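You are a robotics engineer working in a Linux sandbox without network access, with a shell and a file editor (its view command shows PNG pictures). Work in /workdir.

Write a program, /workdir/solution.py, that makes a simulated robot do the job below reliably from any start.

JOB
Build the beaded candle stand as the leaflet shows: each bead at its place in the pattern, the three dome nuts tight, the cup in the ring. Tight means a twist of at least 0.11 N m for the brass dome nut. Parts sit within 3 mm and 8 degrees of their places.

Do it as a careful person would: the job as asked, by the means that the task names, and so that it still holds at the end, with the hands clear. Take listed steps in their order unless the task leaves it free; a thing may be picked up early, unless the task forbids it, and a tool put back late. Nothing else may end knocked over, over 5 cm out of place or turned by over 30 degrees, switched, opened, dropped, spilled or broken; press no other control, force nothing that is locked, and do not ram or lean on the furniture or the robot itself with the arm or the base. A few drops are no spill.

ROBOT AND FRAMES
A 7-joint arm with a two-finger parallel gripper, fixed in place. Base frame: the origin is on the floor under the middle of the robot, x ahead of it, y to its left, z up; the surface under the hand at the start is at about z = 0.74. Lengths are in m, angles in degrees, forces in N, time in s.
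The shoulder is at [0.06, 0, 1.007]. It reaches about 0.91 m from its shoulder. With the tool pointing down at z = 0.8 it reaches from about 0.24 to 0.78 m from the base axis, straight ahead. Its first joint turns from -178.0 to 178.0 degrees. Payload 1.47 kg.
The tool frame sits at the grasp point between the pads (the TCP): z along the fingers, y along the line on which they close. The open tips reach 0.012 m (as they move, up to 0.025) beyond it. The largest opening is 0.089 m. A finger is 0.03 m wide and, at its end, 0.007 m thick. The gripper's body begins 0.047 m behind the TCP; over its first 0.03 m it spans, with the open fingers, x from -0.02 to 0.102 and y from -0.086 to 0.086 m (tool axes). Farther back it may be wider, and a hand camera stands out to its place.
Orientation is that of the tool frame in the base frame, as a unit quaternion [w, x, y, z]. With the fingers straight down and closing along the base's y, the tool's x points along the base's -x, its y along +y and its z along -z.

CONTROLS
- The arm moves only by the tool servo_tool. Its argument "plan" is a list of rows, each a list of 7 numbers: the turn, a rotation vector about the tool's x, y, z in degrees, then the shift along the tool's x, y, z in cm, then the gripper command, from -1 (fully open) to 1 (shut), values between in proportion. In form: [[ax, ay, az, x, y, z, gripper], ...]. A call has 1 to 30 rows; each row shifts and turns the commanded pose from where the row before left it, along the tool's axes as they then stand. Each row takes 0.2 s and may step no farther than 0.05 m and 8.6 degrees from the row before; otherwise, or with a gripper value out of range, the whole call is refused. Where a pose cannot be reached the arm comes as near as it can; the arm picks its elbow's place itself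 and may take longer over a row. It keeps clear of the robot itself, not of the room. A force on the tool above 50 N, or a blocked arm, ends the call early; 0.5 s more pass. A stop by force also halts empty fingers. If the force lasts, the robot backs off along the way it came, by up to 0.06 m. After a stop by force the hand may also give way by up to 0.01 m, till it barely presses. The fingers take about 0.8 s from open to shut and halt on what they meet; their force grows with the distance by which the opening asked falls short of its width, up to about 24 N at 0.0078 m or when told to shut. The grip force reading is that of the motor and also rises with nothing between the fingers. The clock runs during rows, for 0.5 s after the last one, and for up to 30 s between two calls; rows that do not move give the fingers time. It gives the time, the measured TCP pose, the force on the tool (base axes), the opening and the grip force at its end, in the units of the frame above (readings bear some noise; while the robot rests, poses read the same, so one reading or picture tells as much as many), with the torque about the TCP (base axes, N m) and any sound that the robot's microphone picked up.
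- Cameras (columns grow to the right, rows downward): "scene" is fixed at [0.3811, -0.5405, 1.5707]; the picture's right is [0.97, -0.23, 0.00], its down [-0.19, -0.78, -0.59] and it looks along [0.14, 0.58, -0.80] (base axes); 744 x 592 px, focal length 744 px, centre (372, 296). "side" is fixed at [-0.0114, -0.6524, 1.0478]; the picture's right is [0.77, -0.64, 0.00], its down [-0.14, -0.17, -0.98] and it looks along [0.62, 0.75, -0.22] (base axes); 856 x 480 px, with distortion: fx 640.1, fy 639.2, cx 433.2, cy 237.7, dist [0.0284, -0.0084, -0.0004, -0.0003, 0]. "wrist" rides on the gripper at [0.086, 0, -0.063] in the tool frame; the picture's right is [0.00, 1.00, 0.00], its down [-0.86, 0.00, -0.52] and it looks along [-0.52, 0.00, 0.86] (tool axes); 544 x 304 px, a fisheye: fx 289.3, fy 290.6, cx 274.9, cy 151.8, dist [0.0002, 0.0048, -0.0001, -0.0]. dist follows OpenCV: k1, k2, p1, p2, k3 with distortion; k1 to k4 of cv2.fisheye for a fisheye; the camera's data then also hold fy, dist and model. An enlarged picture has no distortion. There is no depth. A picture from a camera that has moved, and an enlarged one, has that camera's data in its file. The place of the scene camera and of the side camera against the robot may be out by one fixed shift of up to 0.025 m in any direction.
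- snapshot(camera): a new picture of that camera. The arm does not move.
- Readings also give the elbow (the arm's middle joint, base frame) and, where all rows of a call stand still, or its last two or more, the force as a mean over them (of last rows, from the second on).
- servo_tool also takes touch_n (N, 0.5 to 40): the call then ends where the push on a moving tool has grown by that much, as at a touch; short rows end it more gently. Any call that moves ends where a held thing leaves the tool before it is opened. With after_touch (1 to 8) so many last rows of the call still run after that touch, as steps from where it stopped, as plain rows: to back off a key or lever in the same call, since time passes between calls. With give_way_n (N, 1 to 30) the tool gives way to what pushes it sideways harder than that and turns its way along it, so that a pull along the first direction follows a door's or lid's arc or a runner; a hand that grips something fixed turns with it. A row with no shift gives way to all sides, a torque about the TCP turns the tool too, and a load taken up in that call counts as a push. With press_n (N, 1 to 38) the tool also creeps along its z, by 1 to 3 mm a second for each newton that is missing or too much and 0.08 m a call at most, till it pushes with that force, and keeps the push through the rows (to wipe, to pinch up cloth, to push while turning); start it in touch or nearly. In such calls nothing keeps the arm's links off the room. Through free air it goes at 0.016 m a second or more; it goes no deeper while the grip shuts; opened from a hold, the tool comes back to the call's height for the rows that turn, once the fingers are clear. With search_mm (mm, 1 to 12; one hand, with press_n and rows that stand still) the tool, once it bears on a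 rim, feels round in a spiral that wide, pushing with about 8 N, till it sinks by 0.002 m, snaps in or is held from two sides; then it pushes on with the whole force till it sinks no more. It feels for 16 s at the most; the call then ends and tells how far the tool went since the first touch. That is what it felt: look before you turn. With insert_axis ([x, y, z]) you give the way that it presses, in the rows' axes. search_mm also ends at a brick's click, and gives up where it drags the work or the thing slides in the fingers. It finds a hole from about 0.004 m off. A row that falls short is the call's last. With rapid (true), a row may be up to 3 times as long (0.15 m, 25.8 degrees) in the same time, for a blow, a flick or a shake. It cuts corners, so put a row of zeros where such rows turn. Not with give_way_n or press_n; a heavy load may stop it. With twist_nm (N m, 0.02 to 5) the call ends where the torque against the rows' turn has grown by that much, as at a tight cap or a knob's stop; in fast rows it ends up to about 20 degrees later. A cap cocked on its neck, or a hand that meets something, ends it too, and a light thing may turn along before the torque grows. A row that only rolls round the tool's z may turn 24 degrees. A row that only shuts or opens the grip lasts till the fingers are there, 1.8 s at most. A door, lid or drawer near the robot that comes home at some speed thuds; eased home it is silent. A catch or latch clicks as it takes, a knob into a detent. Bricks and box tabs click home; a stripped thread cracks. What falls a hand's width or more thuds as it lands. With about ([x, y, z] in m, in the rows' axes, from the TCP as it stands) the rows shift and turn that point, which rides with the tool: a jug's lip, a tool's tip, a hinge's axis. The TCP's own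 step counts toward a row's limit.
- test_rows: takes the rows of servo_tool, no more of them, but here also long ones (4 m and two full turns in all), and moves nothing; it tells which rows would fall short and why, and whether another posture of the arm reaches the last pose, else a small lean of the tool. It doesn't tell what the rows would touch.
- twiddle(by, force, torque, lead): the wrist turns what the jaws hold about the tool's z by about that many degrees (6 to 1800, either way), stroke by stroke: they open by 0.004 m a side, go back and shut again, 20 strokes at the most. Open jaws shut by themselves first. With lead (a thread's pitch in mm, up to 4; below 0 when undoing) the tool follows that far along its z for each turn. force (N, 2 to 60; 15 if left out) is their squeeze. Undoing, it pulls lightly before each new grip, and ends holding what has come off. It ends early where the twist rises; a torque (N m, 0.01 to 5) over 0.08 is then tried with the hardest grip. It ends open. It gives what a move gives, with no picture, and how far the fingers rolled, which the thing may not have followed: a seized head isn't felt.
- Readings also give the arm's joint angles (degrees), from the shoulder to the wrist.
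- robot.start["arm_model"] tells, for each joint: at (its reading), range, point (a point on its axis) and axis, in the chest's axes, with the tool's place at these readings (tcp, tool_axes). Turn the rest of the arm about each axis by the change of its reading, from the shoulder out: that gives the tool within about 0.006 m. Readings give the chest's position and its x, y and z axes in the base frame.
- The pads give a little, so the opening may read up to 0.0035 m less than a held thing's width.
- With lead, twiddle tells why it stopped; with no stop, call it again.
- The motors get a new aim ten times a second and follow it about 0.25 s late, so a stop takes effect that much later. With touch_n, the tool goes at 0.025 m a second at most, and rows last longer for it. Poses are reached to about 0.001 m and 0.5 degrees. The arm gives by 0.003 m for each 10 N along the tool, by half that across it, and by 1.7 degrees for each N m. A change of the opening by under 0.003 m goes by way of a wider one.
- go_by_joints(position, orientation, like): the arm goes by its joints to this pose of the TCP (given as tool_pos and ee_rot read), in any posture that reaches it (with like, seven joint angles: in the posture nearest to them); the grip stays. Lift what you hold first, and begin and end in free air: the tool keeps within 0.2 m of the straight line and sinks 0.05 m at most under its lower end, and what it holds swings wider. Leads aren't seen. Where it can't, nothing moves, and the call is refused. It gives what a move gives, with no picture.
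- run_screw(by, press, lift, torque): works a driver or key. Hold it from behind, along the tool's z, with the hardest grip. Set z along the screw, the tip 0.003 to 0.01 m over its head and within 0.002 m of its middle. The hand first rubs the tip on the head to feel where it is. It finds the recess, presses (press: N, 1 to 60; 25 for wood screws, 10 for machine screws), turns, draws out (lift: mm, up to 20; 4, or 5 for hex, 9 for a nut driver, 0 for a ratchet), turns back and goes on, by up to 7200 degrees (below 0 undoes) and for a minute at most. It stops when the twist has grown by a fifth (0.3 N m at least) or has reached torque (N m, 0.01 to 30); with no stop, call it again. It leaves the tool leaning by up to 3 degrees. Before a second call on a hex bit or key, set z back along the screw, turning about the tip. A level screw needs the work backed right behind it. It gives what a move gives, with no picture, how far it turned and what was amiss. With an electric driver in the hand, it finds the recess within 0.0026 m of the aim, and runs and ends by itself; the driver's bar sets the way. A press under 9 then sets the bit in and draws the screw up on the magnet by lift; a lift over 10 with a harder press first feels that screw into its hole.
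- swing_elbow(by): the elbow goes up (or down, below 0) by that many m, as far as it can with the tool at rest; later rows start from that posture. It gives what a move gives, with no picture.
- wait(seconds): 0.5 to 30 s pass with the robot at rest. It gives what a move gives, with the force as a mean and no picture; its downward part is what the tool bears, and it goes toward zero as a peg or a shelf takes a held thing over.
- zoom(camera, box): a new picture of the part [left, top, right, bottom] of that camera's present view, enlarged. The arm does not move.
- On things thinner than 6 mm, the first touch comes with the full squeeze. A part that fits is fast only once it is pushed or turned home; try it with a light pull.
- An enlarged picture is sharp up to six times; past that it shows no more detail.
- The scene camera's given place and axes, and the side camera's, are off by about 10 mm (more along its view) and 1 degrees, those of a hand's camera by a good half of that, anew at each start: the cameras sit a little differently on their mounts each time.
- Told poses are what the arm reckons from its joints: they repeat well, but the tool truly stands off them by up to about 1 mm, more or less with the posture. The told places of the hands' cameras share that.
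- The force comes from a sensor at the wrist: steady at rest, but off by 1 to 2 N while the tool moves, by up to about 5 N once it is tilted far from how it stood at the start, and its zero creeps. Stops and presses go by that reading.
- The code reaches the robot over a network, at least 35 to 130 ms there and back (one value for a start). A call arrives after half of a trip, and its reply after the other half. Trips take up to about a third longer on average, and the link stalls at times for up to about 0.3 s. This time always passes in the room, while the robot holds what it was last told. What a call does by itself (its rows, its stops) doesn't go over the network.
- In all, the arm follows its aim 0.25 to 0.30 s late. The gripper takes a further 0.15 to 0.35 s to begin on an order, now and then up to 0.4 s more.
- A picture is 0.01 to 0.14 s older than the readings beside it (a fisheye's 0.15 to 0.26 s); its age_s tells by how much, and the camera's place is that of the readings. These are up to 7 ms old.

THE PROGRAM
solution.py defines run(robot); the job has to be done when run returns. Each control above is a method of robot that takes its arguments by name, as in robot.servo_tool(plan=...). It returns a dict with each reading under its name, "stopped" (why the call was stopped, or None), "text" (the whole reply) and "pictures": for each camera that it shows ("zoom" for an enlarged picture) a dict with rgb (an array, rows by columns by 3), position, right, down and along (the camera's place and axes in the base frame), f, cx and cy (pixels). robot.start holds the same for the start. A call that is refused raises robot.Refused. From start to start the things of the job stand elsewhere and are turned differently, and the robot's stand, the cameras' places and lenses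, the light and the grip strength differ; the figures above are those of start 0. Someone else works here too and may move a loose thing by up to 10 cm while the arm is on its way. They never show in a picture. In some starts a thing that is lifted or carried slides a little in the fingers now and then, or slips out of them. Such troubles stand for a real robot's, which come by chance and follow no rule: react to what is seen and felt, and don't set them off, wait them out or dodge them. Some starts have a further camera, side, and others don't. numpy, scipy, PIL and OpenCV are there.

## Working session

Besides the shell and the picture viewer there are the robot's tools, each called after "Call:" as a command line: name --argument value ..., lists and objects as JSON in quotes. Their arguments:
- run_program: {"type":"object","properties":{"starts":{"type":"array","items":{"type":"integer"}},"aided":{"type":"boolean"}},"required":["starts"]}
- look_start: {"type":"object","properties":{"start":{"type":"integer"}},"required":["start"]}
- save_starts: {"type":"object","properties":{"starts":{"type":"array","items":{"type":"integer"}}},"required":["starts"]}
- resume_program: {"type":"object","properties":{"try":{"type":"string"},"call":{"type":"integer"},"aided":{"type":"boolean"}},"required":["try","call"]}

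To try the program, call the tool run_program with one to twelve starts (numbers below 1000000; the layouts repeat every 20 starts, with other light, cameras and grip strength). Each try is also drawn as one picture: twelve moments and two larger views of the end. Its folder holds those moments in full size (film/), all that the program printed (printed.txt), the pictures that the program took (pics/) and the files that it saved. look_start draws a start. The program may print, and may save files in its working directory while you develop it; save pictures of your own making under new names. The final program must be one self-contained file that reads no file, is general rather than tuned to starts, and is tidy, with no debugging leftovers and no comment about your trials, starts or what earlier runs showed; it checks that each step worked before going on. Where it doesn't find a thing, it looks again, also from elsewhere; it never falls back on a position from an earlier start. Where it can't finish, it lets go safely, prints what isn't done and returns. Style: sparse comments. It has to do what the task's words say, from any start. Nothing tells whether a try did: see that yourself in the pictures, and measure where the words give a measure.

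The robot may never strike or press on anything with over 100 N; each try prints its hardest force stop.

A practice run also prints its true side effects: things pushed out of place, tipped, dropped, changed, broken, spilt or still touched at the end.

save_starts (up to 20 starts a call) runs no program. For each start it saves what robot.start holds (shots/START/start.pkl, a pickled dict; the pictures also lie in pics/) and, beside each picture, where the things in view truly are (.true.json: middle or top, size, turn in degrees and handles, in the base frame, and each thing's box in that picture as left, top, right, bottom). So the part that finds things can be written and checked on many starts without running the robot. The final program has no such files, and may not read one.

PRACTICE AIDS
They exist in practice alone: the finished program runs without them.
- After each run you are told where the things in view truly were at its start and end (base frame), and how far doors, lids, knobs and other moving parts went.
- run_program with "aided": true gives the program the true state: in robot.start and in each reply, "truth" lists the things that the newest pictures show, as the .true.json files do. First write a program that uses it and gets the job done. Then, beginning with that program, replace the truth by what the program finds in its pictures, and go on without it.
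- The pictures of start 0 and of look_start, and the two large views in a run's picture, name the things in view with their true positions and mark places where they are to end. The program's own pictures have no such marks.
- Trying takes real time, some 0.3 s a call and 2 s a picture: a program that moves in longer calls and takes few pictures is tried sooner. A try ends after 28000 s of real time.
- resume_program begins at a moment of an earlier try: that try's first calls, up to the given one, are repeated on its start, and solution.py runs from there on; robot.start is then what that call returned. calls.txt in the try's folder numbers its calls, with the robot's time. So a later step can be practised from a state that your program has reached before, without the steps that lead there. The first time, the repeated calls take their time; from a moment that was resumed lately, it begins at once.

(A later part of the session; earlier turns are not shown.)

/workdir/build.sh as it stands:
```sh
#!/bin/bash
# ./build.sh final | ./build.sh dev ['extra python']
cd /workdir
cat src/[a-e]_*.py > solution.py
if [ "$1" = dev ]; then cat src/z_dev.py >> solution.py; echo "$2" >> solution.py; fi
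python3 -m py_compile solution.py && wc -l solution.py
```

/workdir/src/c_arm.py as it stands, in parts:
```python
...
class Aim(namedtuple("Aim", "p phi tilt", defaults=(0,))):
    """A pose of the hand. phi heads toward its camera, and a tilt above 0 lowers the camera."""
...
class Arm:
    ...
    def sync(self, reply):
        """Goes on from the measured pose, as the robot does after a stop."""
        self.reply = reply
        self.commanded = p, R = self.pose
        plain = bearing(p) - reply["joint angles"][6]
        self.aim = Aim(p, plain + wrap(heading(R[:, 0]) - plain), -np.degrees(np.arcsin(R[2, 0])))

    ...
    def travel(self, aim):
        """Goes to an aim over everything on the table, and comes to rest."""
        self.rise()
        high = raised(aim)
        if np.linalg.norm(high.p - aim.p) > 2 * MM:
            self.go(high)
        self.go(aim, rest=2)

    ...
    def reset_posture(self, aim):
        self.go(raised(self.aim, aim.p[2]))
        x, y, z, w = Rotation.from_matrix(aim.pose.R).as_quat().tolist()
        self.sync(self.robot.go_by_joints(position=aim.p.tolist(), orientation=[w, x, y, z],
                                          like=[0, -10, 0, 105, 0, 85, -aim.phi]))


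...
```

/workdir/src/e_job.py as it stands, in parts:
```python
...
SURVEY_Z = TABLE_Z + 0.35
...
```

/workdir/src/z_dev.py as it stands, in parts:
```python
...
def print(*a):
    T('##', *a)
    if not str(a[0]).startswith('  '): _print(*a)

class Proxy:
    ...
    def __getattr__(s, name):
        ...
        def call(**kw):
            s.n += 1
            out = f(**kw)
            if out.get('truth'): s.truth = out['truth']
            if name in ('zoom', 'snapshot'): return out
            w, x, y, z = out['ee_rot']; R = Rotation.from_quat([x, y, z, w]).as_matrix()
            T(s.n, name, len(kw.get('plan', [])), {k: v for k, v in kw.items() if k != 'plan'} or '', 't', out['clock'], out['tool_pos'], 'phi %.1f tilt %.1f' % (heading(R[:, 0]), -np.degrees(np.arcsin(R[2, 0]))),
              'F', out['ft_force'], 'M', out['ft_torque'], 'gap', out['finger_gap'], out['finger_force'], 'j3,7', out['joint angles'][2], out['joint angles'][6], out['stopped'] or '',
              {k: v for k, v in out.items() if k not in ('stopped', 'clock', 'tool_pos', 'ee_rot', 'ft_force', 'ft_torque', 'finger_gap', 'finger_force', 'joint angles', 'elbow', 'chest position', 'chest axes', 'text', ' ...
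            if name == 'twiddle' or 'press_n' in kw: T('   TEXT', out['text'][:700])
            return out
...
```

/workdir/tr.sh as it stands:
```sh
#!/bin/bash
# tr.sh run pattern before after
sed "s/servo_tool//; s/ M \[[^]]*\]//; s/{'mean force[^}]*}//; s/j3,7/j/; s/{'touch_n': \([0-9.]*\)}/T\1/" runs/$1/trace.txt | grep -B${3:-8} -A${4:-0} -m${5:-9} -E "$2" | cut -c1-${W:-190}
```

View /workdir/runs/012_start31/film.png

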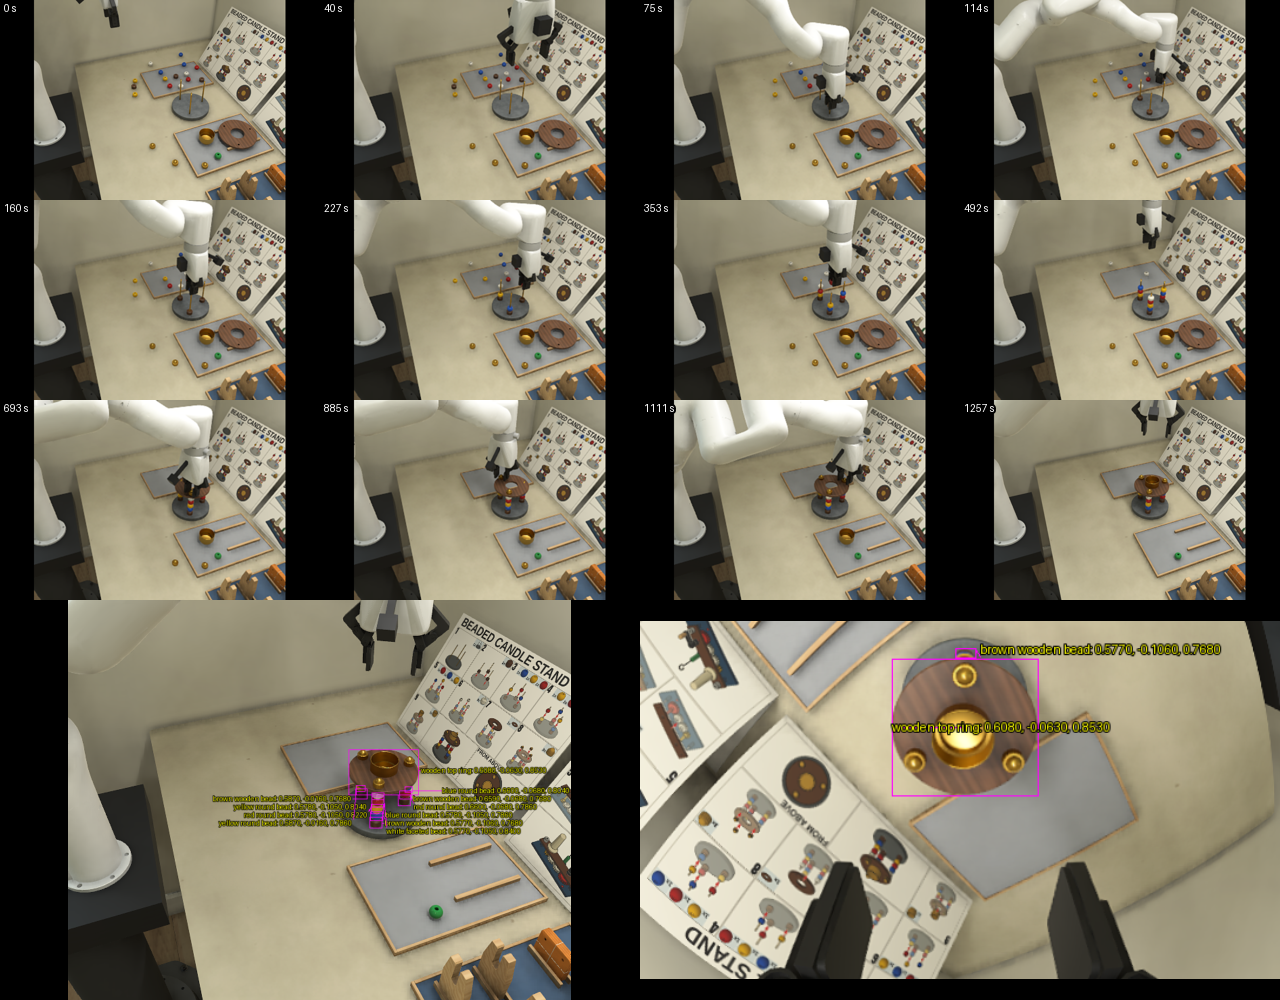

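```bash
cd /workdir && W=200 ./tr.sh 012_start31 "== step 17" 0 200 1 | cut -c1-200 | grep -vE "^(ee_rot|tool_pos|ft_|mean f|finger_|joint|elbow|chest|   TEXT)"
```

```text
== step 17 ring call 395
396  14  t 575.1 [0.6075, -0.0488, 0.95] phi 90.1 tilt -0.2 F [0.3, -0.1, -0.1] gap 0.0333 0.0 j -22.5 -100.2  
   find_stand  -> [ 0.6075 -0.0694  0.74  ] lean 0.0 to -122 yaw 0.2 [0.77 0.   0.   0.   0.55 0.08 0.35 0.   0.   0.   0.   0.   0.04 0.   0.08 0.   0.   0.   0.  ]
398  15  t 579.5 [0.708, -0.2286, 0.93] phi -20.0 tilt 0.2 F [0.1, 0.2, -0.6] gap 0.0564 0.0 j -35.0 -9.3  
399  4  t 580.9 [0.7075, -0.2285, 0.8884] phi -20.0 tilt 0.1 F [-0.2, -0.1, -0.6] gap 0.0564 0.1 j -34.5 -10.7  
   find_ring (pic400, [ 0.6925 -0.2687  0.762 ]) -> [ 0.693  -0.2688  0.7629] lean 0.6 to -155 yaw 0.1 [0.93 0.89 0.93 0.95 0.94]
401  2  t 582.3 [0.7075, -0.2286, 0.8885] phi -20.0 tilt 0.1 F [0.2, -0.1, -0.8] gap 0.0564 0.1 j -34.5 -10.7  
402  4 T4.0 t 587.5 [0.7076, -0.2293, 0.7781] phi -20.0 tilt 0.1 F [0.2, -0.1, -0.3] gap 0.0564 0.1 j -33.8 -13.5  
403  1  t 589.5 [0.7076, -0.2294, 0.7782] phi -20.0 tilt 0.1 F [0.3, -0.4, -0.5] gap 0.0468 27.6 j -33.8 -13.5  
404  6  t 591.3 [0.707, -0.2291, 0.8877] phi -19.9 tilt -0.2 F [0.8, 0.0, -1.6] gap 0.0468 27.5 j -34.9 -11.1  
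405  2  t 592.5 [0.7076, -0.229, 0.9298] phi -19.9 tilt -0.2 F [0.6, -0.1, -0.6] gap 0.0468 26.8 j -34.4 -9.6  
406  9  t 595.0 [0.6218, -0.0308, 0.9304] phi -20.1 tilt -0.0 F [0.4, -0.2, -1.2] gap 0.0468 27.4 j -44.1 4.5  
407  4  t 596.4 [0.6221, -0.0292, 0.9009] phi -20.0 tilt -0.0 F [0.5, -0.1, -1.5] gap 0.0468 27.2 j -42.7 3.6  
   find_held (pic408, ring, [-0.0001  0.0422  0.0152] lean 179.3 to 149 yaw -20.2) -> [-0.0008  0.0424  0.0155] lean 179.9 to 121 yaw -20.1 [0.94 0.83 0.92 0.95 0.96]
409  5  t 598.2 [0.6227, -0.0297, 0.8884] phi -20.0 tilt -0.0 F [0.2, 0.5, -1.1] gap 0.0468 27.3 j -42.0 3.1  
410  7 T4.0 t 600.4 [0.6226, -0.0297, 0.8739] phi -19.9 tilt -0.0 F [0.9, 0.5, -0.7] gap 0.0468 27.6 j -41.1 2.3 stopped in row 7: the force on the tool changed by as much as was asked; the commanded 
411  2 T6.0 t 601.7 [0.6227, -0.0299, 0.8732] phi -19.9 tilt 0.1 F [0.1, 0.6, -1.6] gap 0.0468 27.7 j -41.0 2.3 stopped in row 2: the force on the tool changed by as much as was asked; the commanded p
412  1  t 603.1 [0.6227, -0.03, 0.8733] phi -19.9 tilt 0.1 F [0.1, 0.0, -0.6] gap 0.0567 0.0 j -40.8 1.9  
413  2  t 604.1 [0.6226, -0.0303, 0.9301] phi -19.9 tilt -0.1 F [0.4, 0.2, -1.1] gap 0.0564 0.1 j -42.4 4.4  
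414  4  t 605.6 [0.6263, -0.0759, 0.9588] phi -19.9 tilt 0.1 F [-0.3, 0.2, 0.0] gap 0.0567 0.0 j -43.0 0.4  
   find_fitted (pic415, ring, [ 0.6075 -0.0694  0.853 ] lean 0.0 to -122 yaw 0.2) -> [ 0.6078 -0.0692  0.853 ] lean 0.3 to -177 yaw -0.0 [0.95 0.78 0.2  0.08 0.62]
== step 18 dome nut on the front right rod call 415
416  12  t 608.7 [0.6074, -0.0896, 0.9503] phi -89.8 tilt 0.2 F [0.1, 0.4, -0.7] gap 0.0567 0.0 j -56.7 64.4  
   find_stand  -> [ 0.6081 -0.069   0.74  ] lean 0.0 to -125 yaw 0.1 [0.56 0.   0.   0.   0.91]
418  6  t 610.9 [0.3987, -0.2004, 0.9294] phi -89.8 tilt -0.1 F [0.0, 0.6, -0.6] gap 0.0495 0.1 j -61.1 80.4  
419  5  t 612.5 [0.3991, -0.1994, 0.8224] phi -89.8 tilt 0.0 F [0.6, 0.2, -0.4] gap 0.0495 0.1 j -91.9 72.8  
   find_part (pic420, nut, [ 0.3985 -0.1996  0.749 ]) -> [ 0.399  -0.2004  0.7509] lean 0.1 to -135 yaw -2.5 [0.83]
421  2  t 614.3 [0.3989, -0.1995, 0.8223] phi -89.8 tilt -0.1 F [0.3, 0.1, -0.7] gap 0.0297 0.0 j -91.8 72.7  
422  3 T4.0 t 617.4 [0.3992, -0.1992, 0.7667] phi -90.0 tilt -0.0 F [0.1, 0.2, -0.4] gap 0.0297 0.0 j -120.2 84.8  
423  1  t 618.8 [0.3991, -0.1992, 0.7667] phi -90.0 tilt -0.2 F [0.1, 0.2, -0.6] gap 0.0207 28.0 j -120.2 84.8  
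424  3  t 620.0 [0.3991, -0.1987, 0.8218] phi -89.9 tilt -0.0 F [0.2, 0.3, -0.8] gap 0.0207 28.2 j -90.6 69.1  
425  5  t 621.7 [0.3995, -0.1993, 0.9304] phi -89.8 tilt 0.2 F [0.3, 0.3, -1.5] gap 0.0207 28.0 j -58.4 78.1  
426  13  t 624.9 [0.582, -0.1149, 0.9292] phi 0.1 tilt -0.2 F [0.0, 0.5, -1.0] gap 0.0207 27.9 j -109.3 9.9  
427  3  t 626.2 [0.5825, -0.1142, 0.909] phi -0.0 tilt -0.3 F [0.6, -0.2, -0.8] gap 0.0207 28.0 j -110.8 11.2  
   find_tip (pic428, [ 0.5822 -0.1141  0.865 ], 0.00799999999999998) -> [ 0.5821 -0.1139  0.865 ] [0.89]
   find_held (pic428, nut, [-0.0001  0.      0.0177] lean 179.9 to -69 yaw -87.5) -> [-0.0013  0.0003  0.0188] lean 170.7 to 49 yaw -54.4 [0.77]
429  5  t 627.9 [0.5849, -0.1148, 0.8966] phi -0.0 tilt 0.3 F [0.1, 0.0, -0.7] gap 0.0207 28.3 j -112.6 12.0  
430  11 T4.0 t 630.8 [0.5849, -0.1148, 0.8904] phi -0.0 tilt 0.2 F [-0.3, -0.4, 1.6] gap 0.0207 27.6 j -113.1 12.4  
431 twiddle 0 {'by': 1080, 'lead': 0.8, 'torque': 0.16} t 693.0 [0.5807, -0.1152, 0.8852] phi -160.7 tilt -0.2 F [0.2, 0.1, -0.6] gap 0.0315 0.0 j -124.2 166.6  
fingers rolled: 1060.0
strokes: 7
432 twiddle 0 {'by': 1080, 'lead': 0.8, 'torque': 0.16} t 752.4 [0.5806, -0.116, 0.8828] phi -151.3 tilt 0.0 F [0.1, 0.5, -1.1] gap 0.0315 0.2 j -122.7 157.4  
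fingers rolled: 890.0
strokes: 6
433 twiddle 0 {'by': 1080, 'lead': 0.8, 'torque': 0.16} t 796.0 [0.5805, -0.1157, 0.8822] phi 27.8 tilt 0.4 F [0.1, 0.1, -0.3] gap 0.0315 0.0 j -97.5 -5.3 the twist at the wrist rose to the torque ask
fingers rolled: 360.0
strokes: 5
stopped: the twist at the wrist rose to the torque asked for
434  2  t 797.0 [0.5805, -0.1159, 0.9304] phi 28.2 tilt 0.3 F [0.4, 0.0, -0.8] gap 0.0315 0.1 j -93.5 -7.3  
435  3  t 798.3 [0.5998, -0.1045, 0.9298] phi 28.1 tilt 0.1 F [0.0, 0.4, -0.7] gap 0.0315 0.1 j -95.9 -6.4  
   find_fitted (pic436, nut, [ 0.5822 -0.1141  0.866 ] lean 0.0 to -125 yaw 0.1) -> [ 0.5801 -0.1155  0.8667] lean 0.5 to 34 yaw -1.7 [0.8]
== step 19 dome nut on the front left rod call 436
437  11  t 801.2 [0.6082, -0.0488, 0.95] phi 90.0 tilt -0.1 F [0.0, 0.3, -0.5] gap 0.0315 0.0 j -88.4 -59.9  
   find_stand  -> [ 0.6063 -0.0705  0.74  ] lean 0.0 to -107 yaw -0.6 [0.55 0.   0.   0.   0.73]
439  8  t 803.7 [0.4458, -0.2907, 0.93] phi 90.2 tilt -0.3 F [0.5, -0.3, -0.2] gap 0.0495 0.0 j -78.5 -84.4  
440  5  t 805.4 [0.4456, -0.2908, 0.8222] phi 90.0 tilt -0.2 F [0.2, 0.2, -0.9] gap 0.0495 0.0 j -90.2 -81.5  
   find_part (pic441, nut, [ 0.4456 -0.2909  0.749 ]) -> [ 0.4453 -0.2922  0.748 ] lean 0.1 to -65 yaw -0.7 [0.71]
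442  2  t 806.7 [0.4453, -0.2919, 0.8222] phi 90.0 tilt -0.2 F [0.1, -0.1, -0.7] gap 0.0297 0.0 j -90.2 -81.6  
443  3 T4.0 t 809.8 [0.4452, -0.2915, 0.7667] phi 90.0 tilt -0.2 F [0.2, 0.1, -0.4] gap 0.0297 0.0 j -97.2 -80.4  
444  1  t 811.0 [0.4451, -0.2918, 0.7667] phi 90.0 tilt 0.3 F [0.5, -0.1, -0.3] gap 0.0207 27.8 j -97.3 -80.1  
445  3  t 812.3 [0.4453, -0.292, 0.8231] phi 90.2 tilt -0.1 F [0.6, -0.1, -0.7] gap 0.0207 27.8 j -90.1 -81.7  
446  5  t 813.9 [0.445, -0.2917, 0.9301] phi 90.0 tilt -0.0 F [0.2, 0.0, -1.1] gap 0.0207 27.9 j -78.5 -84.3  
447  13  t 817.2 [0.5809, -0.0253, 0.9287] phi -0.6 tilt -0.2 F [0.1, 0.2, -0.6] gap 0.0207 28.4 j -96.5 28.4  
448  3  t 818.5 [0.5812, -0.0249, 0.9079] phi -0.6 tilt 0.2 F [0.3, 0.2, -0.5] gap 0.0207 27.7 j -97.9 29.5  
   find_tip (pic449, [ 0.5808 -0.0252  0.865 ], 0.00799999999999998) -> [ 0.5814 -0.0255  0.865 ] [0.92]
   find_held (pic449, nut, [-0.0001  0.      0.0177] lean 179.8 to -17 yaw 90.7) -> [-0.0017 -0.0002  0.0185] lean 178.7 to -45 yaw 72.3 [0.78]
450  5  t 820.3 [0.5836, -0.0251, 0.8967] phi -0.6 tilt 0.2 F [0.5, -0.3, -0.7] gap 0.0207 27.7 j -99.4 29.9  
451  11 T4.0 t 823.0 [0.5832, -0.0258, 0.8905] phi -0.6 tilt 0.2 F [0.4, 0.1, -0.5] gap 0.0207 28.0 j -100.0 30.1 stopped in row 11: the force on the tool changed by as much as was asked; the commande
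452 twiddle 0 {'by': 1080, 'lead': 0.8, 'torque': 0.16} t 885.4 [0.5852, -0.0157, 0.8864] phi -141.0 tilt 0.1 F [0.1, 0.0, -0.6] gap 0.0315 0.1 j -121.8 157.3  
fingers rolled: 1040.0
strokes: 7
453 twiddle 0 {'by': 1080, 'lead': 0.8, 'torque': 0.16} t 945.6 [0.584, -0.0158, 0.884] phi -141.8 tilt 0.9 F [0.4, 0.0, -0.9] gap 0.0315 0.0 j -121.8 157.7  
fingers rolled: 900.0
strokes: 6
454 twiddle 0 {'by': 1080, 'lead': 0.8, 'torque': 0.16} t 980.7 [0.5845, -0.0154, 0.8827] phi -77.5 tilt 1.1 F [0.7, 0.0, -0.2] gap 0.0315 0.1 j -110.2 101.0 the twist at the wrist rose to the torque 
fingers rolled: 309.0
strokes: 4
stopped: the twist at the wrist rose to the torque asked for
455  2  t 981.7 [0.5842, -0.0158, 0.9303] phi -77.7 tilt 0.9 F [0.7, 0.2, -0.3] gap 0.0315 0.2 j -106.1 98.6  
456  3  t 983.0 [0.5849, -0.0451, 0.9303] phi -77.7 tilt 0.2 F [0.2, 0.0, -0.5] gap 0.0315 0.1 j -106.4 95.9  
   find_fitted (pic457, nut, [ 0.5808 -0.0252  0.866 ] lean 0.0 to -107 yaw -0.6) -> [ 0.5848 -0.0157  0.8676] lean 0.6 to -98 yaw 6.5 [0.82]
458  4  t 984.5 [0.6065, -0.0911, 0.9494] phi -89.9 tilt 0.2 F [0.1, -0.2, -0.2] gap 0.0315 0.0 j -111.8 102.1  
   find_stand  -> [ 0.6065 -0.062   0.74  ] lean 0.0 to -99 yaw -5.7 [0.57 0.   0.   0.   0.74]
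460  12  t 987.8 [0.6043, -0.0199, 0.9295] phi -17.4 tilt -0.0 F [0.4, -0.1, -0.6] gap 0.0315 0.1 j -100.7 44.7  
   find_fitted (pic461, nut, [ 0.5852 -0.0146  0.866 ] lean 0.0 to -99 yaw -5.7) -> [ 0.585  -0.015   0.8669] lean 0.5 to 8 yaw -21.7 [0.81]
== step 20 dome nut on the back rod call 461
462  12  t 991.0 [0.6071, -0.0818, 0.9502] phi -90.2 tilt -0.2 F [0.3, -0.1, -0.8] gap 0.0315 0.1 j -111.8 103.3  
   find_stand  -> [ 0.6064 -0.0622  0.74  ] lean 0.0 to -101 yaw -5.1 [0.55 0.   0.   0.   0.7 ]
464  25  t 997.0 [0.5276, -0.3357, 0.9303] phi 90.0 tilt -0.2 F [0.4, 0.1, -0.7] gap 0.0495 0.0 j -90.2 -91.0  
465  5  t 998.7 [0.5273, -0.3353, 0.8301] phi 89.8 tilt -0.2 F [0.3, 0.0, -0.4] gap 0.0495 0.0 j -98.0 -88.2  
   find_part (pic466, nut, [ 0.5274 -0.3395  0.757 ]) -> [ 0.5266 -0.3414  0.754 ] lean 0.1 to -32 yaw 5.5 [0.64]
467  2  t 1000.7 [0.5265, -0.3352, 0.8305] phi 89.8 tilt -0.1 F [0.8, 0.1, -1.0] gap 0.0297 0.1 j -97.9 -88.1  
468  3 T4.0 t 1003.8 [0.5267, -0.336, 0.775] phi 89.8 tilt -0.2 F [0.6, -0.1, -0.4] gap 0.0297 0.0 j -102.1 -86.9  
469  1  t 1005.0 [0.5267, -0.3359, 0.7748] phi 89.8 tilt 0.4 F [0.2, -0.1, -0.7] gap 0.0207 27.9 j -102.2 -86.6  
470  3  t 1006.3 [0.5265, -0.3356, 0.8303] phi 90.4 tilt -0.1 F [0.6, -0.1, -0.8] gap 0.0207 28.7 j -97.6 -88.6  
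471  4  t 1007.8 [0.5265, -0.3358, 0.9306] phi 89.8 tilt -0.0 F [0.4, -0.1, -1.1] gap 0.0207 28.1 j -90.8 -91.1  
472  7  t 1009.8 [0.4004, -0.237, 0.9305] phi 80.3 tilt 0.2 F [0.6, -0.1, -1.0] gap 0.0207 27.9 j -72.4 -70.9  
473  8  t 1012.0 [0.4002, -0.2363, 0.792] phi 80.3 tilt 0.2 F [0.3, -0.1, -1.0] gap 0.0207 27.9 j -92.3 -66.0  
474  9 T4.0 t 1014.5 [0.4006, -0.2366, 0.7674] phi 79.8 tilt 0.2 F [0.5, -0.1, -1.1] gap 0.0207 27.4 j -96.4 -64.6  
475  1  t 1015.7 [0.4005, -0.2366, 0.7676] phi 79.8 tilt 0.2 F [0.4, 0.1, -0.4] gap 0.0309 0.1 j -96.4 -64.6  
476  4  t 1017.1 [0.4002, -0.2371, 0.7977] phi 79.7 tilt 0.2 F [0.2, 0.1, -0.7] gap 0.0309 0.1 j -91.6 -66.0  
477  4  t 1018.6 [0.4011, -0.2366, 0.9299] phi 79.9 tilt -0.2 F [0.5, -0.3, -0.8] gap 0.0309 0.0 j -72.7 -70.8  
478  1  t 1020.0 [0.4, -0.2403, 0.9299] phi 79.9 tilt -0.2 F [0.5, -0.1, -0.4] gap 0.0495 0.0 j -72.8 -71.3  
479  5  t 1021.6 [0.3997, -0.2399, 0.8227] phi 80.3 tilt -0.1 F [0.7, -0.2, -0.3] gap 0.0495 0.1 j -87.6 -68.0  
   find_part (pic480, nut, [ 0.3999 -0.2403  0.749 ]) -> [ 0.4001 -0.2404  0.749 ] lean 0.1 to 10 yaw 16.2 [0.73]
481  2  t 1023.6 [0.4003, -0.2409, 0.8216] phi 79.9 tilt -0.2 F [0.6, 0.0, -0.4] gap 0.0297 0.1 j -87.9 -67.6  
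482  3 T4.0 t 1026.7 [0.4, -0.2411, 0.7668] phi 79.9 tilt -0.2 F [0.5, -0.3, -0.3] gap 0.0297 0.1 j -96.9 -65.6  
483  1  t 1027.9 [0.4, -0.241, 0.7668] phi 79.9 tilt -0.2 F [0.6, -0.5, -0.4] gap 0.0207 28.7 j -96.9 -65.6  
484  3  t 1029.1 [0.3999, -0.2402, 0.8229] phi 79.9 tilt -0.2 F [0.7, -0.1, -1.0] gap 0.0207 27.9 j -87.8 -67.8  
485  5  t 1030.8 [0.4003, -0.2401, 0.9304] phi 79.9 tilt -0.2 F [1.0, -0.1, -0.8] gap 0.0207 27.8 j -72.7 -71.3  
486  13  t 1034.0 [0.6568, -0.0662, 0.9282] phi -5.2 tilt 0.3 F [0.3, 0.0, -1.0] gap 0.0207 27.8 j -112.4 23.8  
487  3  t 1035.2 [0.6573, -0.0666, 0.9081] phi -5.0 tilt -0.0 F [0.7, 0.0, -0.7] gap 0.0207 28.3 j -112.9 24.4  
   find_tip (pic488, [ 0.6582 -0.0668  0.865 ], 0.00799999999999998) -> [ 0.6592 -0.0672  0.865 ] [0.86]
   find_held (pic488, nut, [0.0006 0.     0.0178] lean 179.8 to 17 yaw 63.7) -> [-0.0001 -0.0002  0.0175] lean 174.2 to -8 yaw 67.9 [0.77]
489  5  t 1037.0 [0.6605, -0.0673, 0.8954] phi -5.0 tilt -0.0 F [0.3, 0.0, -0.5] gap 0.0207 28.1 j -113.8 24.6  
490  11 T4.0 t 1039.9 [0.6606, -0.0674, 0.8899] phi -5.0 tilt -0.1 F [0.1, -0.3, 3.1] gap 0.0207 28.0 j -114.1 24.9  
491  1 T6.0 t 1040.7 [0.6606, -0.0674, 0.8899] phi -5.0 tilt -0.1 F [0.2, -0.2, 2.9] gap 0.0207 28.0 j -114.1 24.9  
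492  6  t 1042.5 [0.6615, -0.0671, 0.8914] phi -5.0 tilt -0.0 F [0.8, -0.5, -0.7] gap 0.0207 27.6 j -114.1 24.8  
493  6 T4.0 t 1044.6 [0.6616, -0.0671, 0.8898] phi -5.0 tilt -0.0 F [0.2, 0.2, 0.2] gap 0.0207 28.1 j -114.2 24.8 stopped in row 6: the force on the tool changed by as much as was asked; the commanded
494  3 T6.0 t 1045.8 [0.6617, -0.0671, 0.8898] phi -5.0 tilt -0.1 F [-0.8, -0.1, 3.1] gap 0.0207 27.7 j -114.2 24.8  
495  6  t 1047.7 [0.6585, -0.067, 0.892] phi -5.0 tilt -0.0 F [0.3, 0.3, -0.8] gap 0.0207 28.1 j -113.7 24.9  
496  6 T4.0 t 1049.5 [0.6587, -0.0674, 0.8878] phi -5.0 tilt -0.1 F [0.6, -0.5, -0.8] gap 0.0204 27.9 j -113.9 25.1  
497 twiddle 0 {'by': 1080, 'lead': 0.8, 'torque': 0.16} t 1111.5 [0.6594, -0.0668, 0.886] phi -155.5 tilt -0.4 F [0.5, -0.1, -0.6] gap 0.0315 0.2 j -124.3 171.0  
```

```bash
cd /workdir && sed -i "s/            if name == 'twiddle' or 'press_n' in kw: T('   TEXT', out\['text'\]\[:700\])/            if 'sound' in out['text'] or 'heard' in out['text']: T('   TEXT', out['text'][-200:])/" src/z_dev.py; W=200 ./tr.sh 012_start31 "== step 21" 0 200 1 | cut -c1-170 ; echo; W=220 ./tr.sh 012_start21 "fell short" 7 0 1;  W=220 ./tr.sh 012_start38 "fell short" 5 0 1; grep -m1 -B1 "fell short" runs/012_start21/trace.txt | head -1
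```

```text
== step 21 cup call 502
503  10  t 1210.3 [0.6063, -0.0425, 0.9499] phi 90.2 tilt -0.1 F [0.5, -0.2, -0.9] gap 0.0321 0.1 j -85.6 -58.0  
   find_stand  -> [ 0.6077 -0.062   0.74  ] lean 0.0 to -94 yaw -5.3 [0.54 0.   0.   0.   0.73]
505  3  t 1211.8 [0.6079, -0.0421, 0.9589] phi 90.2 tilt -0.2 F [0.6, -0.2, -0.6] gap 0.0321 0.0 j -85.3 -58.3  
   find_fitted (pic506, ring, [ 0.6077 -0.062   0.853 ] lean 0.0 to -94 yaw -5.3) -> [ 0.608  -0.0623  0.8527] lean 0.2 to -27 yaw -6.6 [0.73 0.92 0.04 0.33 0.2 ]
507  6  t 1213.9 [0.5838, -0.2467, 0.9304] phi 69.9 tilt -0.2 F [0.5, 0.4, -0.7] gap 0.0609 0.1 j -90.0 -60.5  
508  5  t 1215.5 [0.5834, -0.2469, 0.8452] phi 69.9 tilt -0.1 F [0.5, -0.2, -0.5] gap 0.0609 0.1 j -95.7 -58.0  
   find_part (pic509, cup, [ 0.5836 -0.2469  0.765 ]) -> [ 0.5816 -0.2469  0.7635] lean 0.2 to -116 yaw -0.5 [0.61]
510  2  t 1216.8 [0.5824, -0.2466, 0.8442] phi 69.9 tilt -0.1 F [0.4, -0.1, -0.3] gap 0.0609 0.0 j -95.7 -57.8  
511  3 T4.0 t 1219.8 [0.5816, -0.2462, 0.7895] phi 69.9 tilt 0.3 F [0.8, 0.2, -0.8] gap 0.0609 0.0 j -100.6 -56.5  
512  1  t 1221.9 [0.5816, -0.2463, 0.7898] phi 69.9 tilt 0.4 F [0.2, 0.3, -0.5] gap 0.0525 27.8 j -100.5 -56.5  
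513  3  t 1223.2 [0.5815, -0.2455, 0.845] phi 69.9 tilt 0.4 F [0.6, -0.2, -1.6] gap 0.0525 27.5 j -96.2 -57.7  
514  4  t 1224.6 [0.5817, -0.2461, 0.9301] phi 69.9 tilt -0.1 F [0.8, -0.3, -1.6] gap 0.0525 27.9 j -89.8 -60.3  
515  13  t 1227.8 [0.6071, -0.0616, 0.9282] phi -5.0 tilt -0.0 F [0.3, 0.1, -1.4] gap 0.0525 27.4 j -96.3 31.0  
   find_held (pic516, cup, [0.0005 0.     0.0244] lean 179.5 to -167 yaw 70.4) -> [-0.0004 -0.0001  0.0253] lean 178.6 to 175 yaw 89.7 [0.83]
517  8  t 1230.2 [0.6082, -0.0631, 0.9031] phi -5.0 tilt -0.0 F [0.7, 0.0, -1.2] gap 0.0525 27.7 j -98.4 31.6  
518  8 T4.0 t 1232.3 [0.6073, -0.0617, 0.8959] phi -5.0 tilt 0.1 F [0.0, 0.1, -1.5] gap 0.0525 27.9 j -99.0 32.0 stopped in row 8: the force on the tool changed by as muc
519  4 T6.0 t 1233.8 [0.6075, -0.0621, 0.8918] phi -4.9 tilt 0.2 F [-2.1, 1.0, -0.2] gap 0.0525 27.9 j -99.4 32.0  
520  1  t 1235.0 [0.608, -0.0631, 0.8911] phi -5.5 tilt 0.2 F [0.3, -0.1, -0.7] gap 0.0624 0.1 j -99.6 32.4  
521  1  t 1236.1 [0.6069, -0.062, 0.9307] phi -4.9 tilt -0.1 F [0.4, -0.5, -0.8] gap 0.0624 0.0 j -96.4 30.6  
522  3  t 1237.4 [0.6277, -0.0642, 0.9297] phi -4.9 tilt -0.1 F [0.5, 0.2, -0.7] gap 0.0624 0.0 j -99.4 29.4  
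   find_fitted (pic523, cup, [ 0.6077 -0.062   0.866 ] lean 0.0 to -94 yaw -5.3) -> [ 0.6082 -0.0622  0.8619] lean 0.2 to -83 yaw 32.8 [0.68]
524  14  t 1240.9 [0.6084, -0.082, 0.95] phi -90.2 tilt 0.0 F [0.6, -0.2, -0.5] gap 0.0624 0.1 j -108.2 105.4  
   find_stand  -> [ 0.608 -0.062  0.74 ] lean 0.0 to -116 yaw -5.8 [0.47 0.   0.   0.   0.79]
526  6  t 1243.1 [0.6171, -0.0798, 0.9299] phi -65.3 tilt 0.1 F [0.8, 0.2, -0.8] gap 0.0624 0.1 j -106.7 83.8  
   find_fitted (pic527, cup, [ 0.608 -0.062  0.866] lean 0.0 to -116 yaw -5.8) -> [ 0.6085 -0.0613  0.8618] lean 0.2 to 107 yaw 33.4 [0.52]
528  19  t 1247.6 [0.6195, -0.0456, 0.9302] phi 55.0 tilt -0.1 F [0.6, 0.2, -0.4] gap 0.0624 0.1 j -92.2 -25.2  
   find_fitted (pic529, cup, [ 0.608 -0.062  0.866] lean 0.0 to -116 yaw -5.8) -> [ 0.6091 -0.062   0.8625] lean 0.2 to -36 yaw 33.8 [0.57]
530  27  t 1253.8 [0.5962, -0.078, 0.9305] phi -125.2 tilt 0.0 F [0.4, 0.2, -0.5] gap 0.0624 0.0 j -112.9 138.2  
   find_fitted (pic531, cup, [ 0.608 -0.062  0.866] lean 0.0 to -116 yaw -5.8) -> [ 0.6091 -0.0619  0.8624] lean 0.2 to 75 yaw -22.5 [0.65]
## cup: the part is not at its place
532  3  t 1255.2 [0.5963, -0.078, 0.9305] phi -125.1 tilt 0.0 F [0.8, 0.4, -0.5] gap 0.0624 0.0 j -112.9 138.1  
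   find_fitted (pic533, cup, [ 0.608 -0.062  0.866] lean 0.0 to -116 yaw -5.8) -> [ 0.6089 -0.0622  0.8664] lean 0.0 to -144 yaw -0.0 [0.46]
== step 98 withdrawing call 533
534  4  t 1256.9 [0.5965, -0.0792, 1.0896] phi -125.2 tilt 0.0 F [0.6, 0.4, -0.9] gap 0.0624 0.1 j -108.7 133.5  
## The stand is built.

341  13 T4.0 t 511.9 [0.5803, -0.0655, 0.8403] phi -0.3 tilt 0.1 F [-0.1, 0.3, -0.5] gap 0.0223 27.8 j -118.5 19.4  
342  1  t 513.2 [0.5803, -0.0656, 0.8402] phi -0.3 tilt 0.5 F [-0.1, 0.1, -0.8] gap 0.032 0.1 j -118.4 19.1  
343  3  t 514.6 [0.5808, -0.0649, 0.9303] phi -0.3 tilt -0.1 F [0.3, 0.5, -1.2] gap 0.032 0.0 j -109.9 13.9  
344  3  t 515.8 [0.6014, -0.065, 0.93] phi -0.3 tilt 0.0 F [0.0, 0.1, -0.6] gap 0.032 0.2 j -113.2 14.9  
   find_fitted (pic345, red, [ 0.5809 -0.0645  0.822 ] lean 0.0 to -67 yaw -0.5) -> [ 0.5792 -0.0652  0.821 ] lean 0.3 to -12 yaw -1.8 [0.83 0.18 0.  ]
== step 12 blue bead on the front left rod call 345
346  11  t 519.2 [0.6569, 0.3011, 0.9296] phi -0.1 tilt 0.1 F [-0.1, 0.3, -0.9] gap 0.05 0.1 j -98.5 50.2  {'out of reach, approached as far as the arm can': 'row 11 (row 11: joint 1 at its end (1 is at the shoulder); sh
## blue bead on the front left rod: the arm fell short
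302  3  t 447.6 [0.5807, -0.0644, 0.9304] phi -60.2 tilt 0.1 F [-0.1, 0.1, 0.1] gap 0.032 0.1 j -101.4 79.9  
303  3  t 448.9 [0.5909, -0.0804, 0.9295] phi -60.3 tilt 0.1 F [0.0, 0.1, 0.3] gap 0.032 0.1 j -103.6 78.3  
   find_fitted (pic304, red, [ 0.5806 -0.0628  0.822 ] lean 0.0 to -20 yaw -0.1) -> [ 0.5806 -0.0627  0.8211] lean 0.5 to -77 yaw -2.1 [0.86 0.36 0.  ]
== step 12 blue bead on the front left rod call 304
305  12  t 452.5 [0.757, 0.3245, 0.9287] phi 8.5 tilt -24.1 F [-0.8, -1.3, 0.9] gap 0.05 0.0 j -89.4 44.1  {'out of reach, approached as far as the arm can': 'row 12 (row 12: joint 1 at its end (1 is at the shoulder); sh
## blue bead on the front left rod: the arm fell short
346 servo_tool 11  t 519.2 [0.6569, 0.3011, 0.9296] phi -0.1 tilt 0.1 F [-0.1, 0.3, -0.9] M [-0.05, -0.02, 0.01] gap 0.05 0.1 j3,7 -98.5 50.2  {'out of reach, approached as far as the arm can': 'row 11 (row 11: joint 1 at its end (1 is at the shoulder); short by 0.032 m and 0.0 degrees)'}
```

```bash
cd /workdir && python3 - <<'E'
import re,pickle
for s in (21,38,31):
    J=[]
    for l in open(f'runs/012_start{s}/trace.txt'):
        m=re.search(r'^(\d+) .*phi (\S+).*j3,7 (\S+)',l)
        if l.startswith('== step'): J.append('|')
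        elif m: J.append(m.group(3).split('.')[0])
    print(s,' '.join(J[:150]))
st=pickle.load(open('shots/1/start.pkl','rb'))
print(st['arm_model'])
E
head -12 runs/012_start21/trace.txt | cut -c1-330; head -5 runs/012_start21/calls.txt | cut -c1-300
```

```text
21 | 58 2 2 2 -10 -19 -30 | -27 -21 -20 -34 -21 -31 -30 -24 | -24 -28 -28 -31 -31 -30 -24 -54 -53 -52 -51 -46 -46 -54 -51 | -42 -39 -39 -37 -37 -37 -39 -43 -10 -11 -11 -10 -10 -9 -9 -34 -33 -33 -33 -32 -33 -32 -32 -32 -29 -29 -31 -30 | -29 -43 -42 -29 -32 -33 -33 -29 -29 -33 -35 -23 -23 -23 -22 -22 -22 -22 -22 -22 -20 -20 -21 -21 | -31 -28 -28 -25 -25 -29 -31 -29 -29 -31 -30 -28 -28 -30 -30 | -19 -20 -20 -20 -20 -20 -19 -29 -28 -28 -28 -28 -30 -28 | -24 -24 -22 -19 -19 -23 -24 -36 -35 -35 -34 -34 -36 -35 | -29 -27 -27 -26 -26 -30 -30 -47 -46 -45 -41 -41 -46 -46 | -47
38 | 4 3 4 -0 -9 -20 -34 | -31 -19 -18 -36 -23 -37 -33 -27 | -23 -22 -22 -23 -23 -26 -25 -41 -40 -40 -36 -36 -40 -39 | -31 -29 -29 -26 -26 -28 -33 -29 -29 -28 -25 -26 -27 -30 | 1 2 2 0 0 1 1 -31 -30 -29 -27 -27 -31 -30 | -27 -23 -23 -21 -21 -22 -26 -44 -44 -43 -38 -38 -43 -45 | -30 -27 -27 -26 -26 -30 -30 -37 -36 -36 -32 -32 -35 -34 | -22 -21 -21 -18 -18 -20 -20 -35 -35 -35 -33 -33 -37 -36 | -36 -31 -31 -29 -29 -32 -34 -53 -51 -51 -45 -45 -53 -51 | -33 -29 -29 -28 -28 -30 -31 -38 -38 -37 -36 -36 -36 -36 -36 -36 -36 -35 -35 -35 -35 -35 -35 -35 -35 -35 -31
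31 | -33 -0 -0 -2 -11 -21 -36 | -31 -19 -18 -36 -23 -37 -33 -27 | -26 -26 -26 -28 -28 -31 -27 -47 -46 -45 -41 -41 -46 -44 | -39 -34 -34 -31 -31 -35 -37 -45 -44 -43 -40 -40 -45 -45 | -42 -41 -41 -39 -39 -40 -43 -41 -41 -40 -40 -40 -39 -39 -39 -39 -36 -36 -40 -38 | -57 -49 -50 -46 -46 -50 -57 -48 -47 -48 -43 -43 -49 -47 | -35 -40 -40 -37 -37 -39 -36 -51 -50 -49 -48 -48 -48 -48 -48 -48 -42 -42 -50 -48 | -46 -42 -42 -36 -36 -42 -46 -43 -43 -42 -41 -41 -42 -40 -40 -41 -40 | -35 -34 -34 -32 -32 -36 -35 -52 -51 -50 -49 -49 -49 -49 -49 -49 -44 -44 -51 -49 | -32 -30 -31 -28 -28 -29
{'at': [-36.15, -12.57, -2.23, 115.13, -0.52, 77.43, 141.76], 'range': [[-175.0, 175.0], [-116.0, 118.0], [-175.0, 175.0], [-3.0, 181.0], [-175.0, 175.0], [-95.0, 178.0], [-175.0, 175.0]], 'point': [[0.06, 0.0, 0.0], [0.06, 0.0, 0.0], [0.0085, 0.0376, 0.286], [0.0486, 0.0058, 0.2974], [0.3241, -0.212, 0.2985], [0.3241, -0.212, 0.2985], [0.3838, -0.2591, 0.2015]], 'axis': [[0.0, 0.0, 1.0], [0.59, 0.8074, 0.0], [-0.1757, 0.1284, 0.976], [0.6201, 0.7845, 0.0085], [0.7668, -0.6038, -0.2176], [0.6186, 0.7857, -0.0005], [-0.0003, -0.0004, -1.0]], 'slides': [False, False, False, False, False, False, False], 'tcp': [0.3838, -0.2591, 0.0517], 'tool_axes': [[-1.0, -0.0005, 0.0003], [-0.0005, 1.0, -0.0004], [-0.0003, -0.0004, -1.0]]}
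== step 0 finding the stand call 1
2 servo_tool 2  t 1.1 [0.4539, -0.0865, 1.0902] phi 179.9 tilt -0.0 F [0.1, 0.1, -0.4] M [-0.03, 0.01, 0.0] gap 0.0887 0.1 j3,7 58.2 134.6  
3 go_by_joints 0 {'position': [0.5, 0.0, 1.0899999999999999], 'orientation': [0.0, 0.7071067811865477, 0.7071067811865475, 0.0], 'like': [0, -10, 0, 105, 0, 85, -90]} t 6.4 [0.5004, 0.0001, 1.0893] phi 90.0 tilt -0.0 F [-0.1, 0.0, -0.4] M [-0.01, -0.01, 0.0] gap 0.0887 0.1 j3,7 2.2 -90.3  
4 servo_tool 4  t 7.8 [0.5495, -0.0002, 1.0903] phi 89.9 tilt -0.2 F [0.0, 0.4, -0.5] M [-0.06, 0.0, 0.01] gap 0.0887 0.1 j3,7 2.3 -89.9  {'mean force': [0.47, 0.54, -0.38]}
   find_bare_stand (pic6, [ 0.605 -0.019  0.74 ]) -> [ 0.6038 -0.018   0.74  ] lean 0.5 to 136 yaw -0.3 [0.77 0.94 0.21 0.97]
7 servo_tool 8  t 10.6 [0.5816, -0.0375, 0.9309] phi 129.9 tilt 0.3 F [0.1, 0.0, -0.2] M [-0.01, 0.02, 0.0] gap 0.0887 0.1 j3,7 2.1 -133.4  {'mean force': [0.23, 0.14, -0.68]}
   find_bare_stand (pic8, [ 0.6038 -0.018   0.74  ]) -> [ 0.6024 -0.02    0.7415] lean 0.4 to -162 yaw -0.3 [0.86 0.96 0.56 0.98]
9 servo_tool 14  t 14.2 [0.6242, -0.0393, 0.9302] phi 45.0 tilt -0.1 F [0.0, 0.5, -0.5] M [-0.08, 0.0, 0.01] gap 0.0887 0.1 j3,7 -10.0 -51.6  {'mean force': [0.09, 0.35, -0.4]}
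   find_bare_stand (pic10, [ 0.6038 -0.018   0.74  ]) -> [ 0.6062 -0.0152  0.7412] lean 0.2 to 75 yaw -0.1 [0.95 0.96 0.97 0.48]
11 servo_tool 15  t 18.1 [0.6252, 0.0032, 0.9302] phi -45.0 tilt -0.1 F [0.1, 0.2, -0.4] M [-0.04, 0.02, 0.01] gap 0.0887 0.0 j3,7 -19.9 40.2  {'mean force': [0.1, 0.27, -0.34]}
   find_bare_stand (pic12, [ 0.6038 -0.018   0.74  ]) -> [ 0.6111 -0.0193  0.7417] lean 0.4 to -17 yaw -0.5 [0.95 0.97 0.96 0.44]
13 servo_tool 14  t 21.7 [0.5808, 0.001, 0.9304] phi -129.7 tilt 0.3 F [0.1, -0.1, -0.4] M [0.01, 0.01, 0.0] gap 0.0887 0.1 j3,7 -30.5 124.0  {'mean force': [-0.12, -0.08, -0.37]}
1 0.1 s snapshot
2 1.1 s servo_tool
3 6.4 s go_by_joints
4 7.8 s servo_tool
5 7.9 s zoom
```

```bash
cd /workdir && cat > tmp/x2.py <<'E'
STOP=0
def AFTER(s):
    a=s.arm
    a.reset_posture(Aim(np.array([0.5, 0.0, SURVEY_Z]), 90))
    for p in ([.6,0,.96],[.35,.1,.93],[.42,-.1,.93],[.7,.25,.95],[.47,0,.93]):
        a.travel(Aim(np.array(p),100)); a.travel(Aim(np.array(p),-100))
        r0=a.reply
        try:
            r=s.robot.swing_elbow(by=0.3); a.sync(r)
            print(p,r0['joint angles'],r0['elbow'][2],'->',r['joint angles'],r['elbow'][2],round(r['clock']-r0['clock'],1),np.subtract(r['tool_pos'],r0['tool_pos']).round(4),r['stopped'],r['text'][-120:].split('\n')[-1])
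        except s.robot.Refused as e: print(p,r0['joint angles'],'refused',e)
E
./build.sh dev "$(cat tmp/x2.py)"
```

```text
1527 solution.py
```

Call:
run_program --starts '[21]'

```text
start 21: the program ran to its end; ended at 52 s after 15 calls; force stops 0; side effects: none; picture: runs/013_start21/film.png
truly, at the start (base frame, m): brown wooden bead middle [0.74, 0.128, 0.757], turned -90.0 degrees; brown wooden bead middle [0.353, 0.068, 0.749], turned -43.0 degrees; brown wooden bead middle [0.632, 0.185, 0.757], turned -90.0 degrees; red round bead middle [0.578, 0.128, 0.757], turned -90.0 degrees; yellow round bead middle [0.449, 0.215, 0.749], turned 172.0 degrees; blue round bead middle [0.578, 0.242, 0.757], turned -90.0 degrees; blue round bead middle [0.685, 0.342, 0.749], turned 35.0 degrees; red round bead middle [0.74, 0.185, 0.757], turned -90.0 degrees; yellow round bead middle [0.409, 0.09, 0.749], turned 140.0 degrees; yellow round bead middle [0.552, 0.193, 0.757], turned 42.0 degrees; blue round bead middle [0.748, 0.234, 0.757], turned 26.0 degrees; red round bead middle [0.686, 0.128, 0.757], turned -90.0 degrees; white faceted bead middle [0.632, 0.128, 0.757], turned -90.0 degrees; white faceted bead middle [0.686, 0.185, 0.757], turned -90.0 degrees; white faceted bead middle [0.632, 0.242, 0.757], turned -90.0 degrees; wooden top ring middle [0.692, -0.22, 0.762], turned -90.0 degrees
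truly, at the end (base frame, m): brown wooden bead middle [0.74, 0.128, 0.757], turned -90.0 degrees; brown wooden bead middle [0.353, 0.068, 0.749], turned -43.0 degrees; brown wooden bead middle [0.632, 0.185, 0.757], turned -90.0 degrees; red round bead middle [0.578, 0.128, 0.757], turned -90.0 degrees; yellow round bead middle [0.449, 0.215, 0.749], turned 172.0 degrees; blue round bead middle [0.578, 0.242, 0.757], turned -90.0 degrees; blue round bead middle [0.685, 0.342, 0.749], turned 35.0 degrees; red round bead middle [0.74, 0.185, 0.757], turned -90.0 degrees; yellow round bead middle [0.409, 0.09, 0.749], turned 140.0 degrees; yellow round bead middle [0.552, 0.193, 0.757], turned 42.0 degrees; blue round bead middle [0.748, 0.234, 0.757], turned 26.0 degrees; red round bead middle [0.686, 0.128, 0.757], turned -90.0 degrees; white faceted bead middle [0.632, 0.128, 0.757], turned -90.0 degrees; white faceted bead middle [0.686, 0.185, 0.757], turned -90.0 degrees; white faceted bead middle [0.632, 0.242, 0.757], turned -90.0 degrees; wooden top ring middle [0.692, -0.22, 0.762], turned -90.0 degrees
The stand is built.
[0.6, 0, 0.96] [18.0, 14.4, -20.2, 101.1, 5.6, 65.4, 96.2] 1.2791 -> [18.0, 14.4, -20.2, 101.1, 5.6, 65.4, 96.1] 1.2791 1.0 [0.     0.     0.0001] None chest axes: [[1.0, 0.0, 0.0], [0.0, 1.0, 0.0], [0.0, 0.0, 1.0]]
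[0.35, 0.1, 0.93] [-2.4, -32.2, 20.0, 150.9, 12.0, 60.4, 108.7] 1.2809 -> [-2.4, -32.2, 20.0, 150.9, 12.0, 60.4, 108.7] 1.2809 1.0 [ 0.      0.     -0.0001] None chest axes: [[1.0, 0.0, 0.0], [0.0, 1.0, 0.0], [0.0, 0.0, 1.0]]
[0.42, -0.1, 0.93] [-7.1, -16.1, -8.0, 139.7, -2.6, 56.2, 86.6] 1.303 -> [-7.1, -16.1, -8.0, 139.7, -2.6, 56.2, 86.5] 1.303 1.0 [-0.0001  0.      0.    ] None chest axes: [[1.0, 0.0, 0.0], [0.0, 1.0, 0.0], [0.0, 0.0, 1.0]]
Traceback (most recent call last):
  File "solution.py", line 1512, in run
    if AFTER: AFTER(s)
              ~~~~~^^^
  File "solution.py", line 1522, in AFTER
    a.travel(Aim(np.array(p),100)); a.travel(Aim(np.array(p),-100))
    ~~~~~~~~^^^^^^^^^^^^^^^^^^^^^^
  File "solution.py", line 755, in travel
    self.go(aim, rest=2)
    ~~~~~~~^^^^^^^^^^^^^
  File "solution.py", line 738, in go
    if not self.move(aim, **options):
           ~~~~~~~~~^^^^^^^^^^^^^^^^
  File "solution.py", line 734, in move
    raise Failure("the arm fell short")
<run_path>.Failure: the arm fell short
```

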